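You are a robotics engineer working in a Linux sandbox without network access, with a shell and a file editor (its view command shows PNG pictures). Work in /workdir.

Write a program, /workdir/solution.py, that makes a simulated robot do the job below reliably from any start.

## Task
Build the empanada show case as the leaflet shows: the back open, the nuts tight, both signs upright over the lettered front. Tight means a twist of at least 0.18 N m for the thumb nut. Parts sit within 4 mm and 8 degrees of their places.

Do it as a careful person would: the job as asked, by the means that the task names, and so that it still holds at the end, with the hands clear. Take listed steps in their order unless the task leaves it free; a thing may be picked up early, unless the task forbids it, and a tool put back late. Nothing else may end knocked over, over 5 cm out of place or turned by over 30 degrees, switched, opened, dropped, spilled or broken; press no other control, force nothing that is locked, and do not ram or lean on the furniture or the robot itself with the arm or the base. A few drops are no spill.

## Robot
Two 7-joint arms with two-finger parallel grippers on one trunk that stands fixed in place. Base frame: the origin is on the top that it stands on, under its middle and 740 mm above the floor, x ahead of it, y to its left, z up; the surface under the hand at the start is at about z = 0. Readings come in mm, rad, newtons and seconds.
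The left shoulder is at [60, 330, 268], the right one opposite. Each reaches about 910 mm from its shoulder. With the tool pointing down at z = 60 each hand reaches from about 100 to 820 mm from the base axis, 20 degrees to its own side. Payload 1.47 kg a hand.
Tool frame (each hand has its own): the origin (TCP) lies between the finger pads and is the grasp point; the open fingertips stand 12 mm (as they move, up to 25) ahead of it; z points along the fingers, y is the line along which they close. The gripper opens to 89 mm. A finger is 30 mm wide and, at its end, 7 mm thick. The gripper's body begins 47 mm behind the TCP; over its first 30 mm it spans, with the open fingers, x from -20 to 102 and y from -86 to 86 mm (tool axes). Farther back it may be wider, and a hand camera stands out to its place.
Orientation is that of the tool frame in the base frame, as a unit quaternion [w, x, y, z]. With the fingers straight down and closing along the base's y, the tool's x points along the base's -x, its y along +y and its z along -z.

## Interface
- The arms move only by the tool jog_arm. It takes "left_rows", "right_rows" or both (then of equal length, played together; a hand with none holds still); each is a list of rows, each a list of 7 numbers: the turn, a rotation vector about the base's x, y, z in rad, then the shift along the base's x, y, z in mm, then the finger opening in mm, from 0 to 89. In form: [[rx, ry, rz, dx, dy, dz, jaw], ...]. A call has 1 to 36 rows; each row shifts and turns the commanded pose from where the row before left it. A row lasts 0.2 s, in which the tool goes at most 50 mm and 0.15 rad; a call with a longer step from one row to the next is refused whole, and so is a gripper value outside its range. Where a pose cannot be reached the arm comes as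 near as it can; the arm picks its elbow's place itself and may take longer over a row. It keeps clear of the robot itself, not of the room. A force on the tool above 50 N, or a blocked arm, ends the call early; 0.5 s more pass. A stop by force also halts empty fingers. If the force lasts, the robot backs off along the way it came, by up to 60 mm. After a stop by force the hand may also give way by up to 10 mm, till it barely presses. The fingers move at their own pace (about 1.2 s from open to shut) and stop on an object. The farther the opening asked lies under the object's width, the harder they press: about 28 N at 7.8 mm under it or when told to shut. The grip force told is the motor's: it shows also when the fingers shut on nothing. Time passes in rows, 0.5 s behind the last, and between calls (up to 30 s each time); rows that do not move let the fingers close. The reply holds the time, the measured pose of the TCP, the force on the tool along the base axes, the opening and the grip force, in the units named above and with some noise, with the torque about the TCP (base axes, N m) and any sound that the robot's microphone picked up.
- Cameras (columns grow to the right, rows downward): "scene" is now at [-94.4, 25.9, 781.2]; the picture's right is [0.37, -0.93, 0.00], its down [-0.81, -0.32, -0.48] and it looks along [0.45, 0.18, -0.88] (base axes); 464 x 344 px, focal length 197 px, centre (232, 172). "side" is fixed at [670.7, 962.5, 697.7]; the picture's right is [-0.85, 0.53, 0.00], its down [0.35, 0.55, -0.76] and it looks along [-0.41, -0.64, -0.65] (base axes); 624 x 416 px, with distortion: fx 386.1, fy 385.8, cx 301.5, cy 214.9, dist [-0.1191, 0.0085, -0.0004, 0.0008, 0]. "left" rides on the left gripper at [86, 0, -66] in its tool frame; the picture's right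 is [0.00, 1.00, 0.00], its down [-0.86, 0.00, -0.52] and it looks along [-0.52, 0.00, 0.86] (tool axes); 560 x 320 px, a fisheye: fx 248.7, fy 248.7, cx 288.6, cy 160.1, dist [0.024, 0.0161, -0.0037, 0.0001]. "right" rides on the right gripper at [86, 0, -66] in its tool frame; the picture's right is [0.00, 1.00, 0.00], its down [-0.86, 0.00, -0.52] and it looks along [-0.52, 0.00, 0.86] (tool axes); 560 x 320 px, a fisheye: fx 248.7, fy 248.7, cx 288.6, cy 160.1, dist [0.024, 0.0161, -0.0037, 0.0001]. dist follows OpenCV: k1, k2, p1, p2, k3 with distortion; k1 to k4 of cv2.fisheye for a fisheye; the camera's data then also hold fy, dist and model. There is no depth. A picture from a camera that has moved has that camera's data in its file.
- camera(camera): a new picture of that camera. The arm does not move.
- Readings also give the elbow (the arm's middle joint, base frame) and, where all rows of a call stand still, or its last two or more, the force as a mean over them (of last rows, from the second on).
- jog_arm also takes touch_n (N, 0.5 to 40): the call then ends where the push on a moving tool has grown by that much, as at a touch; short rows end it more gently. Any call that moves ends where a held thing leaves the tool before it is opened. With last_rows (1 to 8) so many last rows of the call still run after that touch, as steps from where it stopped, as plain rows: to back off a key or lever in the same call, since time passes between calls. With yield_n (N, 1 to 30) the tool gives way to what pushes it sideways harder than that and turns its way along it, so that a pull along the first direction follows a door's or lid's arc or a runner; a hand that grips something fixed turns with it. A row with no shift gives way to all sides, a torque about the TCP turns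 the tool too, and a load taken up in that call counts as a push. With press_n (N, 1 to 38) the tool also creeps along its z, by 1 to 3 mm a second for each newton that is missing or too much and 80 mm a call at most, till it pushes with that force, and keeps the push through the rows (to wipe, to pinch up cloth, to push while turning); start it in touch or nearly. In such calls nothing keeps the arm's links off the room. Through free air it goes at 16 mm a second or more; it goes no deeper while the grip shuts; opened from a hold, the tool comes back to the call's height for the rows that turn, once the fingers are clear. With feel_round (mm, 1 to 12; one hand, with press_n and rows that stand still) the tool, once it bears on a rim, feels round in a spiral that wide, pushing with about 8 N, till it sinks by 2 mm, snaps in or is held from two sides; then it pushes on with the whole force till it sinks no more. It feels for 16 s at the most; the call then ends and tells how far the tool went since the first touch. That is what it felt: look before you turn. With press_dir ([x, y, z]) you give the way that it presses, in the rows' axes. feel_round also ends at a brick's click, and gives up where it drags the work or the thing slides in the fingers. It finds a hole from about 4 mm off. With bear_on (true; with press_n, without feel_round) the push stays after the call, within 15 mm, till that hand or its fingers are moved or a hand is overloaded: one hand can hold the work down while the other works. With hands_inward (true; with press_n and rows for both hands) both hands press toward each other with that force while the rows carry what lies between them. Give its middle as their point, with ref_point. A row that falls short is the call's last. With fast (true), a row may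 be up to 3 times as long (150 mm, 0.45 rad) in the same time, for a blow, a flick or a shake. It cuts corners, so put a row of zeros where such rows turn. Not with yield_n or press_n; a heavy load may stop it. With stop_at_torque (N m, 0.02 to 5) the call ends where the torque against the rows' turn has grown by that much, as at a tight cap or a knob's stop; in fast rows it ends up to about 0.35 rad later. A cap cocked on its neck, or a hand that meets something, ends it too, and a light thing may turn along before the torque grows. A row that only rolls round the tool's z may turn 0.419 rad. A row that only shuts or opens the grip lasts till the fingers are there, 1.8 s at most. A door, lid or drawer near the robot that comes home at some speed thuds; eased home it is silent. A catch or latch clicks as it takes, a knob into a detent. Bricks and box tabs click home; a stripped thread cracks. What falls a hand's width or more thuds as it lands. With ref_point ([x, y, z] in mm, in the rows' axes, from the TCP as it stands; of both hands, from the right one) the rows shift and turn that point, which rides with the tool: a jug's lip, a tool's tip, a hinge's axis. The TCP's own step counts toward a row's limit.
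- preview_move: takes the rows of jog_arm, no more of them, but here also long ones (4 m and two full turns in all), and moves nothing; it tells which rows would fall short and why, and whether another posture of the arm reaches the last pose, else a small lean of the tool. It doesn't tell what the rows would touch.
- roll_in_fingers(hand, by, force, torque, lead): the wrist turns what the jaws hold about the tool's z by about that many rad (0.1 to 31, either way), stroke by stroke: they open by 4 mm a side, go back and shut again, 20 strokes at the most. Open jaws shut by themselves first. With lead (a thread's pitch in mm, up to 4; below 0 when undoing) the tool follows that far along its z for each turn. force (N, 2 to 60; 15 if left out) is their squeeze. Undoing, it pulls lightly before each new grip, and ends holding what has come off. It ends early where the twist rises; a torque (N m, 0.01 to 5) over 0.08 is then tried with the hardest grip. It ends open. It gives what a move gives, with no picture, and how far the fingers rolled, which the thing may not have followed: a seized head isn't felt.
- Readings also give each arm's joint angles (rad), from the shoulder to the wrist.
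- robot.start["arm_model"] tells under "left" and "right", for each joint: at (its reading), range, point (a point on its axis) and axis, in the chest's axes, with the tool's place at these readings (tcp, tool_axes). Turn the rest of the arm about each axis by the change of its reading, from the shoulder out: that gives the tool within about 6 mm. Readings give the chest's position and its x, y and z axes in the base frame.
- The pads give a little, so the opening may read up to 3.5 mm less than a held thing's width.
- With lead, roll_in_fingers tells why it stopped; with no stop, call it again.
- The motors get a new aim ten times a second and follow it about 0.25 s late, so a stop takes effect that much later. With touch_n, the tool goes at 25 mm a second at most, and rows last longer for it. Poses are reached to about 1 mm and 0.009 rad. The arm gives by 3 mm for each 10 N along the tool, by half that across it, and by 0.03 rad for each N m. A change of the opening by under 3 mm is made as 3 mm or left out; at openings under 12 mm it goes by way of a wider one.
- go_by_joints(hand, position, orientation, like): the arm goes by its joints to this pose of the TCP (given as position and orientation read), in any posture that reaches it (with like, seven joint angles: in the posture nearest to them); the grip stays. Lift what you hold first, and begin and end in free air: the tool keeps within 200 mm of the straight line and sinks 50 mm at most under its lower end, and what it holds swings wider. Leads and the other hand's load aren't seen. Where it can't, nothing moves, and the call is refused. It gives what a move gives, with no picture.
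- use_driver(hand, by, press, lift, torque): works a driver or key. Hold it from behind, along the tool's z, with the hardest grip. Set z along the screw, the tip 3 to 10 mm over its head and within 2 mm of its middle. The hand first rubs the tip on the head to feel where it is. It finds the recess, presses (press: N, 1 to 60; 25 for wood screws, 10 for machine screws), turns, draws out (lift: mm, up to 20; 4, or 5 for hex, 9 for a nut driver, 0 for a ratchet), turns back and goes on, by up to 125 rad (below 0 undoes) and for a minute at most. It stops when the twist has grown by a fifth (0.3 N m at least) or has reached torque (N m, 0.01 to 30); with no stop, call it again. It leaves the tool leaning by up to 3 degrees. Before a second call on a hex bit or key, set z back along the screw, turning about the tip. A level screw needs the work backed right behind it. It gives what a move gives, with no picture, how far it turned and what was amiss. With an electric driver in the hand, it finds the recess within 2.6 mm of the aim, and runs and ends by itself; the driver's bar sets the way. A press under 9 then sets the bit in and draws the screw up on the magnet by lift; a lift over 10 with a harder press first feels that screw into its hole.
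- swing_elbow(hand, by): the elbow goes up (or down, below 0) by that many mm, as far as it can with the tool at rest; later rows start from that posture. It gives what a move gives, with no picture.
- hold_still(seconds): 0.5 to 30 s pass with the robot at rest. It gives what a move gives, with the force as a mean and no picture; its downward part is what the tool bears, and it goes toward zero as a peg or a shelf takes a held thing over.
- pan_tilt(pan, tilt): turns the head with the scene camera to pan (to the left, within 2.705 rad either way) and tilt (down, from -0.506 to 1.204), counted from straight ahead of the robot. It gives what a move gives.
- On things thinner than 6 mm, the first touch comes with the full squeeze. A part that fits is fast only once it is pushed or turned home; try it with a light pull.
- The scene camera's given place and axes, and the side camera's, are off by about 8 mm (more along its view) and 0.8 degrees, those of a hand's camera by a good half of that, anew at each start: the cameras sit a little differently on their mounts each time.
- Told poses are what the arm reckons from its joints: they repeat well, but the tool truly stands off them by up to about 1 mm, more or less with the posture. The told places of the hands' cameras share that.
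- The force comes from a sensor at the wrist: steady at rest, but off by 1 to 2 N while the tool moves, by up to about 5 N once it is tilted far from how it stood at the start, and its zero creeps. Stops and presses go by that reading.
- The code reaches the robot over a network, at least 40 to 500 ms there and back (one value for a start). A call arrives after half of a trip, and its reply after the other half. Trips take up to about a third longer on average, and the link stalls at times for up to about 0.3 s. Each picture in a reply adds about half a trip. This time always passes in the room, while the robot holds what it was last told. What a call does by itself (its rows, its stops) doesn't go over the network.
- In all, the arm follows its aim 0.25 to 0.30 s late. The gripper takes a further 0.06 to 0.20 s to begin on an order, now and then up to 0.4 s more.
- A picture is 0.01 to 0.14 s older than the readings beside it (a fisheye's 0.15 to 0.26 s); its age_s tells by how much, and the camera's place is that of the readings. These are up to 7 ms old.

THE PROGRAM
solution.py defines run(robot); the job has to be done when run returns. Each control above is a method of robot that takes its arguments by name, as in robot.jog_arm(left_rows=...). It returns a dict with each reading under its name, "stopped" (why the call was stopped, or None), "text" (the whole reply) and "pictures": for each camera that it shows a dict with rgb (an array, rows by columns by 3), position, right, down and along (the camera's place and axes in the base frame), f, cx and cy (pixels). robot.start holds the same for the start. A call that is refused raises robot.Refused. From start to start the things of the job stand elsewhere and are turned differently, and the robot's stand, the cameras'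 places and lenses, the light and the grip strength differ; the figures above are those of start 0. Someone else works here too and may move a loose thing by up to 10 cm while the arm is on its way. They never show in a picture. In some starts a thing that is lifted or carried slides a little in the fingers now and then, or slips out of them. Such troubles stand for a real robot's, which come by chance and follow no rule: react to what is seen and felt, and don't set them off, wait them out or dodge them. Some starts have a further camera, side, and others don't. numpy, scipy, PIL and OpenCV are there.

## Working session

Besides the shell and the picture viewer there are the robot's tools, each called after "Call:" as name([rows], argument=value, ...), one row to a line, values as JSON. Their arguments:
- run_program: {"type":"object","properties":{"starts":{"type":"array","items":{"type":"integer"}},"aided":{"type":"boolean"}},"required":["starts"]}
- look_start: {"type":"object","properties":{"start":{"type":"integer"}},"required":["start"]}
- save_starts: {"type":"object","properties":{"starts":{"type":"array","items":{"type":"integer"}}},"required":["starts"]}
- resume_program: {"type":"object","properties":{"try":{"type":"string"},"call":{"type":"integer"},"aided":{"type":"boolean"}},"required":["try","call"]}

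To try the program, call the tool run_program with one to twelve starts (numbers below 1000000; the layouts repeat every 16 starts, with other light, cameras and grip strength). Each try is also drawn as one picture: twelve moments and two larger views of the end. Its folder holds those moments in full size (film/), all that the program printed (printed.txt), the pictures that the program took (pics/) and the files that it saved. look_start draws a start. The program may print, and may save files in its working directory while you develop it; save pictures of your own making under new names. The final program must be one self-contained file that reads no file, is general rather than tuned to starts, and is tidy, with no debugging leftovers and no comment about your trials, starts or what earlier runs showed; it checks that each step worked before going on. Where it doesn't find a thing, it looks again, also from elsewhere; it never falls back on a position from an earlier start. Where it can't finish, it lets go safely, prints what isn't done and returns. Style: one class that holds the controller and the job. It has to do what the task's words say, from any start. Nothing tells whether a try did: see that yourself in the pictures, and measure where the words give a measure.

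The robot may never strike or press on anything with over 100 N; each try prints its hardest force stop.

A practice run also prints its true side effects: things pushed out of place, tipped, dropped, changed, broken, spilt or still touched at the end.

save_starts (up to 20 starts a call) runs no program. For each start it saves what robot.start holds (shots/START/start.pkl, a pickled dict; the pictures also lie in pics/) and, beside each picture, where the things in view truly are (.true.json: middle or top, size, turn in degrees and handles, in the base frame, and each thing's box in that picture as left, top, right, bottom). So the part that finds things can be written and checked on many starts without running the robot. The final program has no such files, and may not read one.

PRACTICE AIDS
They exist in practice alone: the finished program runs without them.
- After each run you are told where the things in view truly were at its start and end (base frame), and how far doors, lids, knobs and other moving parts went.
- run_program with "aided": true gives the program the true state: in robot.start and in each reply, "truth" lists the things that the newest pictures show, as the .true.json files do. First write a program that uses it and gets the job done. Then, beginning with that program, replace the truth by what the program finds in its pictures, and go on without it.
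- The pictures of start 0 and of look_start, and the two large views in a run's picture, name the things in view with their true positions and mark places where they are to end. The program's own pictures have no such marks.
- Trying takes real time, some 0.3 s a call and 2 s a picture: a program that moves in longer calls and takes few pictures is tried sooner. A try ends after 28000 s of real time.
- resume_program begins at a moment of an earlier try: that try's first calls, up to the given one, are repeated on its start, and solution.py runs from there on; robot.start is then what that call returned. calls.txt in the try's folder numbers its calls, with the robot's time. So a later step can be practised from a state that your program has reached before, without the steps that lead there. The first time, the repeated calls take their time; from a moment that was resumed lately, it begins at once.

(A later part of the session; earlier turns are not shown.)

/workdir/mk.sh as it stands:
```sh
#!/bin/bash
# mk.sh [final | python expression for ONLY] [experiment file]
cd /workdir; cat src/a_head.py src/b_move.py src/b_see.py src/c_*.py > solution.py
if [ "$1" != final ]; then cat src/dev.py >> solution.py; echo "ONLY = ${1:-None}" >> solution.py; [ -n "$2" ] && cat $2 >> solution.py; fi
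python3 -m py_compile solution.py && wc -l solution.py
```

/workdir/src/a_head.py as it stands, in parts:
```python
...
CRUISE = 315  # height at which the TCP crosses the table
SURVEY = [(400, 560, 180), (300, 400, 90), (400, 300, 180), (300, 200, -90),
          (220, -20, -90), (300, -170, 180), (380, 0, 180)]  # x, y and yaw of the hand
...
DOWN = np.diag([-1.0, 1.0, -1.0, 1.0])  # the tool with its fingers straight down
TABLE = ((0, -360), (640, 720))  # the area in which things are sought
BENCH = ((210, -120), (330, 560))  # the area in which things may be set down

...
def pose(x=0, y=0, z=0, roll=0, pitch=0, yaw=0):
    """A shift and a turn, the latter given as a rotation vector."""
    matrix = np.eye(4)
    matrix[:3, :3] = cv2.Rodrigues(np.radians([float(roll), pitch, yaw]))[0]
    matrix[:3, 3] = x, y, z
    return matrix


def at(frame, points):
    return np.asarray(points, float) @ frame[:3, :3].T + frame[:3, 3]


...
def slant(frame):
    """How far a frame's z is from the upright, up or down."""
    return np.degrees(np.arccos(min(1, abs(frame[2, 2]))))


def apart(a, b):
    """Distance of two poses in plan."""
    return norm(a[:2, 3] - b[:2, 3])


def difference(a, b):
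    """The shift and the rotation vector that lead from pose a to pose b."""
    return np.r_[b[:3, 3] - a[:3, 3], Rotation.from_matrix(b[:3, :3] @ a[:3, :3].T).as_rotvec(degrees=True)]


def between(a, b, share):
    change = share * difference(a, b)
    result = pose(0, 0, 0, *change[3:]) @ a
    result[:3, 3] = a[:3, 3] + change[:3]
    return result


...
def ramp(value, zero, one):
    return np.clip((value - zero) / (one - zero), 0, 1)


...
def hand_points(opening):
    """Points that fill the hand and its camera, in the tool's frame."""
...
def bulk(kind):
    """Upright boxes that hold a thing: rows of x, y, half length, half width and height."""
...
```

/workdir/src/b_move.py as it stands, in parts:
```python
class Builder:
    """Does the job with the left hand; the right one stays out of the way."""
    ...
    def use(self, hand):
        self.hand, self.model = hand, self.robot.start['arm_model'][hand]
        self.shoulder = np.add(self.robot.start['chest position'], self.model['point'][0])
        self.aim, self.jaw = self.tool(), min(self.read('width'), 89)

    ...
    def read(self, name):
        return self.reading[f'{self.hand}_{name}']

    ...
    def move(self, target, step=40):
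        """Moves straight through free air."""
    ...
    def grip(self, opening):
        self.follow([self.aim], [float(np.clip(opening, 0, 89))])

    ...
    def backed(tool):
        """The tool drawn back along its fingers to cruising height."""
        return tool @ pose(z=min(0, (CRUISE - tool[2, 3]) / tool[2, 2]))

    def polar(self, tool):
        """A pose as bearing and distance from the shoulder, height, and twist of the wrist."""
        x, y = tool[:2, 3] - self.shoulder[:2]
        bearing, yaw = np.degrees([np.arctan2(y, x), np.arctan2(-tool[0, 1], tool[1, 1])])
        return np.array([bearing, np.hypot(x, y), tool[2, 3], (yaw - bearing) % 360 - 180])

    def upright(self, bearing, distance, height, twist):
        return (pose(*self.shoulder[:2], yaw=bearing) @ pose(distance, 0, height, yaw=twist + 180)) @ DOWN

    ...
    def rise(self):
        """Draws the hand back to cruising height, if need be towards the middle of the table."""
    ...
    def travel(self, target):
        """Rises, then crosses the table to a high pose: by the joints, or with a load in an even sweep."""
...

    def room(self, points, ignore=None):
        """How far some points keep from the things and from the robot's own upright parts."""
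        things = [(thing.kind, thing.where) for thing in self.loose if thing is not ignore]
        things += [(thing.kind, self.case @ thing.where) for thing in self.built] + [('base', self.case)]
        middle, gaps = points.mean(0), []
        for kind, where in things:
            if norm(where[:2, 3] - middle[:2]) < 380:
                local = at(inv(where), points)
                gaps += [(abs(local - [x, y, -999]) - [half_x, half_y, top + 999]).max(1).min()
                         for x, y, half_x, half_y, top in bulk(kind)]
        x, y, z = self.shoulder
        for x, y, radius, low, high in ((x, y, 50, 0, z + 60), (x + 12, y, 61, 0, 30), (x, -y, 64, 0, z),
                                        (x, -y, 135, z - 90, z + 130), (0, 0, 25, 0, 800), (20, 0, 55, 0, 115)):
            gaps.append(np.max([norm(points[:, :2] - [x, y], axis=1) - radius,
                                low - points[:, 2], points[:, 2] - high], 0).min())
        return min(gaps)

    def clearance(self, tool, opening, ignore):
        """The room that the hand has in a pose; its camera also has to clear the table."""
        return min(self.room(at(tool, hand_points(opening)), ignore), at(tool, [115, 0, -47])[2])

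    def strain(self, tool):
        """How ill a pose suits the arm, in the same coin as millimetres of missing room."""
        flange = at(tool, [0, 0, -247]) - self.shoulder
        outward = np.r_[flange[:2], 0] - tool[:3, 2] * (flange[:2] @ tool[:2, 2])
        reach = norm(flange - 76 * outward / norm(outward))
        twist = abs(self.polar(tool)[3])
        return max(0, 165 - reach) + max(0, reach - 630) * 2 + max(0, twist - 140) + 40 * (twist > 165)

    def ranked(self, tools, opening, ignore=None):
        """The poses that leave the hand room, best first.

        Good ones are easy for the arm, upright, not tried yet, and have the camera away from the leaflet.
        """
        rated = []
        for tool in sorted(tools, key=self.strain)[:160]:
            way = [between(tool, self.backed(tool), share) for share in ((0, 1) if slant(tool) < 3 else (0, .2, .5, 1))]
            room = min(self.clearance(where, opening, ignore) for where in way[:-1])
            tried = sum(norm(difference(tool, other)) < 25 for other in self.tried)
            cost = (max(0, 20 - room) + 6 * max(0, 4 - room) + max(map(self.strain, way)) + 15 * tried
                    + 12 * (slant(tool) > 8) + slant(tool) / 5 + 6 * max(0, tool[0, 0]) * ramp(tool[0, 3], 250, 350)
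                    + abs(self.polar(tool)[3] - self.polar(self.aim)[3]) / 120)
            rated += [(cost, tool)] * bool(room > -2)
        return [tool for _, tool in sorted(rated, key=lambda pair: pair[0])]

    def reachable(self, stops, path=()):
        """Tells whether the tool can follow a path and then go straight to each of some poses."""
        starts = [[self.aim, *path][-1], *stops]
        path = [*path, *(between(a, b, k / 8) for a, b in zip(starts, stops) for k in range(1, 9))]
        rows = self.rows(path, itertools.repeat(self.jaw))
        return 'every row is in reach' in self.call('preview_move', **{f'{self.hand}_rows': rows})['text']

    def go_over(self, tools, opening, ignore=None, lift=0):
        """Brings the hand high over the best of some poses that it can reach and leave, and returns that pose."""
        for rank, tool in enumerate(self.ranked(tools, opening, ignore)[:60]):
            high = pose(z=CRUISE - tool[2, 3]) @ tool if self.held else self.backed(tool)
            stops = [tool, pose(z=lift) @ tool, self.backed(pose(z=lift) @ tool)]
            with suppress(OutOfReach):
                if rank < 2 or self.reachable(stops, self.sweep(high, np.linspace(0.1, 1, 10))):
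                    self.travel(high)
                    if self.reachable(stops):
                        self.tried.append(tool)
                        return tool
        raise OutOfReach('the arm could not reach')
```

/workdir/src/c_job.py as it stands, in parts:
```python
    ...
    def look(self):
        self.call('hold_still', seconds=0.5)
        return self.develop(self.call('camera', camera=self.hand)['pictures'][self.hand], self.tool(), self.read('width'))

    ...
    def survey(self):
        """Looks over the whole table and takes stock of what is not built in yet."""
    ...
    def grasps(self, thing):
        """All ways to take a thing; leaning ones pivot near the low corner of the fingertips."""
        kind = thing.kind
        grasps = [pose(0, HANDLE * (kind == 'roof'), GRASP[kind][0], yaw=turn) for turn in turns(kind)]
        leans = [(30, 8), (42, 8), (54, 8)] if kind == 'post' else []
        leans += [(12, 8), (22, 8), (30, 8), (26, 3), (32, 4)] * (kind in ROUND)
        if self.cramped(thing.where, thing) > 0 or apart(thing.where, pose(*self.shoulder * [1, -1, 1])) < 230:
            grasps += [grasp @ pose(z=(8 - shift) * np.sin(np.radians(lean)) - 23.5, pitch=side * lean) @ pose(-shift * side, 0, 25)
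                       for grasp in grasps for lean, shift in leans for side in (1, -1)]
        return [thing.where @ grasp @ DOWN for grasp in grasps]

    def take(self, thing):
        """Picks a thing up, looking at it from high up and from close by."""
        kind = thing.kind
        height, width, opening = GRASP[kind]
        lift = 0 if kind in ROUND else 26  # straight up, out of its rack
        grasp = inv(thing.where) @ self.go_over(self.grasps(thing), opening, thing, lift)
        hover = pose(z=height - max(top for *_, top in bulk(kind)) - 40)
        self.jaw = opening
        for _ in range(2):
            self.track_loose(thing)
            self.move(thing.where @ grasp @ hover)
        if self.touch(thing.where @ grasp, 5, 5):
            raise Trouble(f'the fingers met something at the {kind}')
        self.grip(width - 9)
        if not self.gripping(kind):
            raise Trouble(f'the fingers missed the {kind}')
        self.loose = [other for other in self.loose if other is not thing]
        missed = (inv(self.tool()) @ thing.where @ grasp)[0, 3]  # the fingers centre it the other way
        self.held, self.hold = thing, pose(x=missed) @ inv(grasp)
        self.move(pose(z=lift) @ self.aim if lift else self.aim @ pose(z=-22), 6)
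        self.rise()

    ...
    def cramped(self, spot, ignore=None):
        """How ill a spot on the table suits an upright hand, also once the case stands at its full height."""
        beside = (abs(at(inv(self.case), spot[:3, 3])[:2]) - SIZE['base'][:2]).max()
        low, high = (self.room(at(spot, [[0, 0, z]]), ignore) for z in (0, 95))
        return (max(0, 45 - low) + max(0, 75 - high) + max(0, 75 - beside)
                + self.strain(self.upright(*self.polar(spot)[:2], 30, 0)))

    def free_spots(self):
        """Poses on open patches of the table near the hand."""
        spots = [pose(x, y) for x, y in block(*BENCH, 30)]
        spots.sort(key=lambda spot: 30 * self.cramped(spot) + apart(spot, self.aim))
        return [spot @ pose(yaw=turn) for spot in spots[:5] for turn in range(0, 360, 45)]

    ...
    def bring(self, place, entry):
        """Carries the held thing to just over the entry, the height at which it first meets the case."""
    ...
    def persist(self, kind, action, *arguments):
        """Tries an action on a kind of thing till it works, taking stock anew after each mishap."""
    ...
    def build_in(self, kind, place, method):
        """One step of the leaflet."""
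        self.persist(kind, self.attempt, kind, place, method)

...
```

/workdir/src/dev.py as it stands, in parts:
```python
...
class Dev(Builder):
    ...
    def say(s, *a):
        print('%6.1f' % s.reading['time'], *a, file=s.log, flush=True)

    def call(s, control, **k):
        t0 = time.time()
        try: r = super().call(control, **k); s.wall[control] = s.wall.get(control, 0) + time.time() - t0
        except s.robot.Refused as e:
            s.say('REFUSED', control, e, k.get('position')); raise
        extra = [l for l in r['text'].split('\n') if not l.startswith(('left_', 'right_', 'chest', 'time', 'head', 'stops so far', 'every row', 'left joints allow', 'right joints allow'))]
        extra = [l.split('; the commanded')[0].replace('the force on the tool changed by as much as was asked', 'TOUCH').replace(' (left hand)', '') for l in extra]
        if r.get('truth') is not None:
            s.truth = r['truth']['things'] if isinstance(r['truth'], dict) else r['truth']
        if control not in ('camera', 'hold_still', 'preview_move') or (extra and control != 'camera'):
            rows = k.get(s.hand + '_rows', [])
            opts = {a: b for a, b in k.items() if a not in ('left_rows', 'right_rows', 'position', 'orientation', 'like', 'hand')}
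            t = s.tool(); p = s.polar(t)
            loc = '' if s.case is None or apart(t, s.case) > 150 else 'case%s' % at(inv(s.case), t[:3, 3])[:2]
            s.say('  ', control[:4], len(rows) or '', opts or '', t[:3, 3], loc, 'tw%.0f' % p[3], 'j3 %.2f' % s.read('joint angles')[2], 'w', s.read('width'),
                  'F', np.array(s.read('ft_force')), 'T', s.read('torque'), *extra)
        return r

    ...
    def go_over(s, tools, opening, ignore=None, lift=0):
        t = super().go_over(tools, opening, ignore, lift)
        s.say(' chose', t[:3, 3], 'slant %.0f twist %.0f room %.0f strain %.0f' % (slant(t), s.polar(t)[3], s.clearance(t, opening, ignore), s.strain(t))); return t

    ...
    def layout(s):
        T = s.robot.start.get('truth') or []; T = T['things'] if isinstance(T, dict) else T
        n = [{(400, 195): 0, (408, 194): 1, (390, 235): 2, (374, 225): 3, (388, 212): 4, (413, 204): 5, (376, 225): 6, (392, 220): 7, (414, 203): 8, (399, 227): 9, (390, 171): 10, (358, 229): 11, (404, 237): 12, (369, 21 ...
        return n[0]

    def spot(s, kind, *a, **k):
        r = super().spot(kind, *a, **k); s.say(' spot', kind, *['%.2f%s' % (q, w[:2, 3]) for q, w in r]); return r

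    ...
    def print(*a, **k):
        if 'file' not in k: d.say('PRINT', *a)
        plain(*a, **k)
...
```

View /workdir/runs/028_start55/film.png

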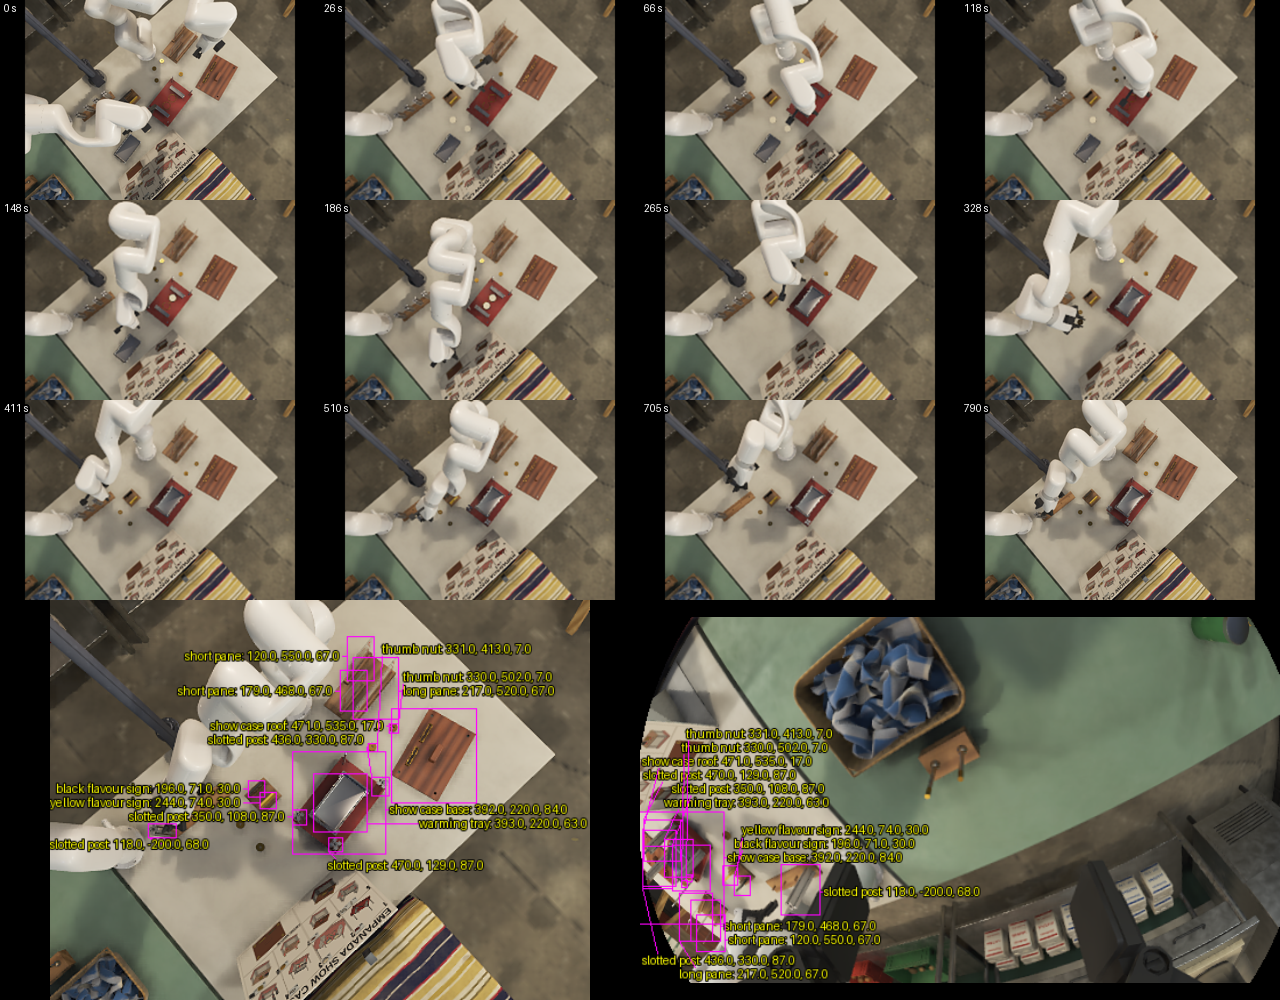

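```bash
cd /workdir && python3 - <<'E'
p='src/b_move.py'; s=open(p).read()
old=s[s.index("    def room(self, points, ignore=None):"):s.index("    def strain(self, tool):")]
new='''    def room(self, points, ignore=None):
        """How far some points keep from the things."""
        things = [(thing.kind, thing.where) for thing in self.loose if thing is not ignore]
        things += [(thing.kind, self.case @ thing.where) for thing in self.built] + [('base', self.case)]
        middle, gaps = points.mean(0), [99]
        for kind, where in things:
            if norm(where[:2, 3] - middle[:2]) < 380:
                local = at(inv(where), points)
                gaps += [(abs(local - [x, y, top / 2]) - [half_x, half_y, top / 2]).max(1).min()
                         for x, y, half_x, half_y, top in bulk(kind)]
        return min(gaps)

    def berth(self, points):
        """About how far some points keep from the robot's shoulders and its mast."""
        x, y, z = self.shoulder
        columns = ((x, y, 50, 0, z + 60), (x + 12, y, 61, 0, 30), (x, -y, 64, 0, z),
                   (x, -y, 125, z - 90, z + 130), (0, 0, 25, 0, 800), (20, 0, 55, 0, 115))
        return min(np.max([norm(points[:, :2] - [x, y], axis=1) - radius, low - points[:, 2], points[:, 2] - high], 0).min()
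                   for x, y, radius, low, high in columns)

'''
s=s.replace(old,new)
old=s[s.index("        rated = []\n"):s.index("    def reachable(")]
new='''        hand, rated = hand_points(opening), []
        for tool in sorted(tools, key=self.strain)[:160]:
            way = [between(tool, self.backed(tool), share) for share in ((0, 1) if slant(tool) < 3 else (0, .2, .5, 1))]
            room = min(at(tool, [115, 0, -47])[2], *(self.room(at(where, hand), ignore) for where in way[:-1]))
            if room > -1:
                room = min(room, *(self.berth(at(where, hand)) for where in way[:-1]))
                rated.append((max(0, 20 - room) + 4 * max(0, 4 - room) + max(map(self.strain, way))
                              + 30 * sum(norm(difference(tool, other)) < 14 for other in self.tried)
                              + 12 * (slant(tool) > 8) + slant(tool) / 5 + 6 * max(0, tool[0, 0]) * ramp(tool[0, 3], 250, 350)
                              + abs(self.polar(tool)[3] - self.polar(self.aim)[3]) / 120, tool))
        return [tool for _, tool in sorted(rated, key=lambda pair: pair[0])]

'''
s=s.replace(old,new)
s=s.replace('''                        self.tried.append(tool)
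''','')
open(p,'w').write(s)
p='src/c_job.py'; s=open(p).read()
s=s.replace('''        low, high = (self.room(at(spot, [[0, 0, z]]), ignore) for z in (0, 95))
        return (max(0, 45 - low) + max(0, 75 - high) + max(0, 75 - beside)
''','''        low, high = at(spot, [[[0, 0, 0]], [[0, 0, 95]]])
        return (max(0, 45 - self.room(low, ignore)) + max(0, 75 - min(self.room(high, ignore), self.berth(high), beside))
''')
s=s.replace('''        grasp = inv(thing.where) @ self.go_over(self.grasps(thing), opening, thing, lift)
''','''        self.tried.append(self.go_over(self.grasps(thing), opening, thing, lift))
        grasp = inv(thing.where) @ self.tried[-1]
''')
s=s.replace("spots.sort(key=lambda spot: 30 * self.cramped(spot) + apart(spot, self.aim))","spots.sort(key=lambda spot: 30 * self.cramped(spot) + apart(spot, self.aim) + 400 * (spot[1, 3] > self.case[1, 3]))")
s=s.replace("Poses on open patches of the table near the hand.","Poses on open patches of the table: near the hand, and if possible right of the case, out of the panes' way.")
s=s.replace("if self.cramped(thing.where, thing) > 0 or apart(thing.where, pose(*self.shoulder * [1, -1, 1])) < 230:","if self.cramped(thing.where, thing) > 0 or self.berth(at(thing.where, [[0, 0, 250]])) < 100:")
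open(p,'w').write(s)
p='src/a_head.py'; s=open(p).read()
s=s.replace("BENCH = ((210, -120), (330, 560))","BENCH = ((210, -180), (360, 560))")
open(p,'w').write(s)
p='src/dev.py'; s=open(p).read()
s=s.replace("'slant %.0f twist %.0f room %.0f strain %.0f' % (slant(t), s.polar(t)[3], s.clearance(t, opening, ignore), s.strain(t))","'slant %.0f twist %.0f room %.0f berth %.0f strain %.0f' % (slant(t), s.polar(t)[3], s.room(at(t, hand_points(opening)), ignore), s.berth(at(t, hand_points(opening))), s.strain(t))")
s=s.replace("'j3 %.2f' % s.read('joint angles')[2]","'j3 %.2f' % s.read('joint angles')[2], *([s.read('joint angles')] if 'out of reach' in r['text'] else [])")
open(p,'w').write(s)
E
grep -n "clearance" src/*.py
cat > x5.py <<'E'

def job(s):
    s.use('right'); s.travel(s.upright(-65, 470, CRUISE + 85, 35)); s.use('left')
    steps = list(Builder.steps(s)); n = s.layout(); rng = np.random.default_rng(n)
    def drop(k, lo=4, hi=30):
        kind, place, method = steps[k]; s.say('===== drop', kind); s.tried = []
        try:
            things = [t for t in s.loose if t.kind == kind]
            thing = min(things, key=lambda t: s.cramped(t.where, t))
            s.drop = int(rng.integers(lo, hi)); s.take(thing)
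            s.bring(place, 170); s.drop = 0; s.move(s.aim)
        except Exception as e: s.say('->', repr(e))
        s.drop = s.held = None; s.grip(46); s.rise()
    def pics(tag):
        s.say('PICS', tag, len(s.views)); seen = {}
        for x, y, yaw in SURVEY:
            s.travel(pose(x, y, CRUISE + 55, yaw=yaw) @ pose(pitch=12) @ DOWN); s.look()
            for t in s.truth: seen[t['name'], tuple(t['centre'])] = t
        for t in seen.values(): s.say('TRUE', t['name'], t['centre'], at(inv(s.case), t['centre']), 'yaw', t['yaw'], 'tilt', t['tilt'], t['foot_top_z'])
    s.survey()
    if n == 3:
        s.persist('nut', s.free_nuts); print('nuts', [(t.where[:2, 3], int(s.cramped(t.where, t))) for t in s.loose if t.kind == 'nut'])
    elif n == 7:
        for k in (3, 4, 5, 6): s.build_in(*steps[k])
    elif n % 2 == 0:
        drop(0, 8, 28); drop(1, 8, 28); drop(15, 8); drop(16, 8); drop(11, 8); drop(12, 8); pics('small')
        drop(3); drop(4, 10); drop(5, 12, 36); drop(6, 12, 36); pics('posts')
    else:
        for k in (2, 3, 4, 5, 6): s.build_in(*steps[k])
        drop(7, 6, 26); pics('pane'); drop(8, 6, 32); drop(9, 6, 30); pics('panes')
Dev.run = job
E
./mk.sh None x5.py
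```

```text
1322 solution.py
```

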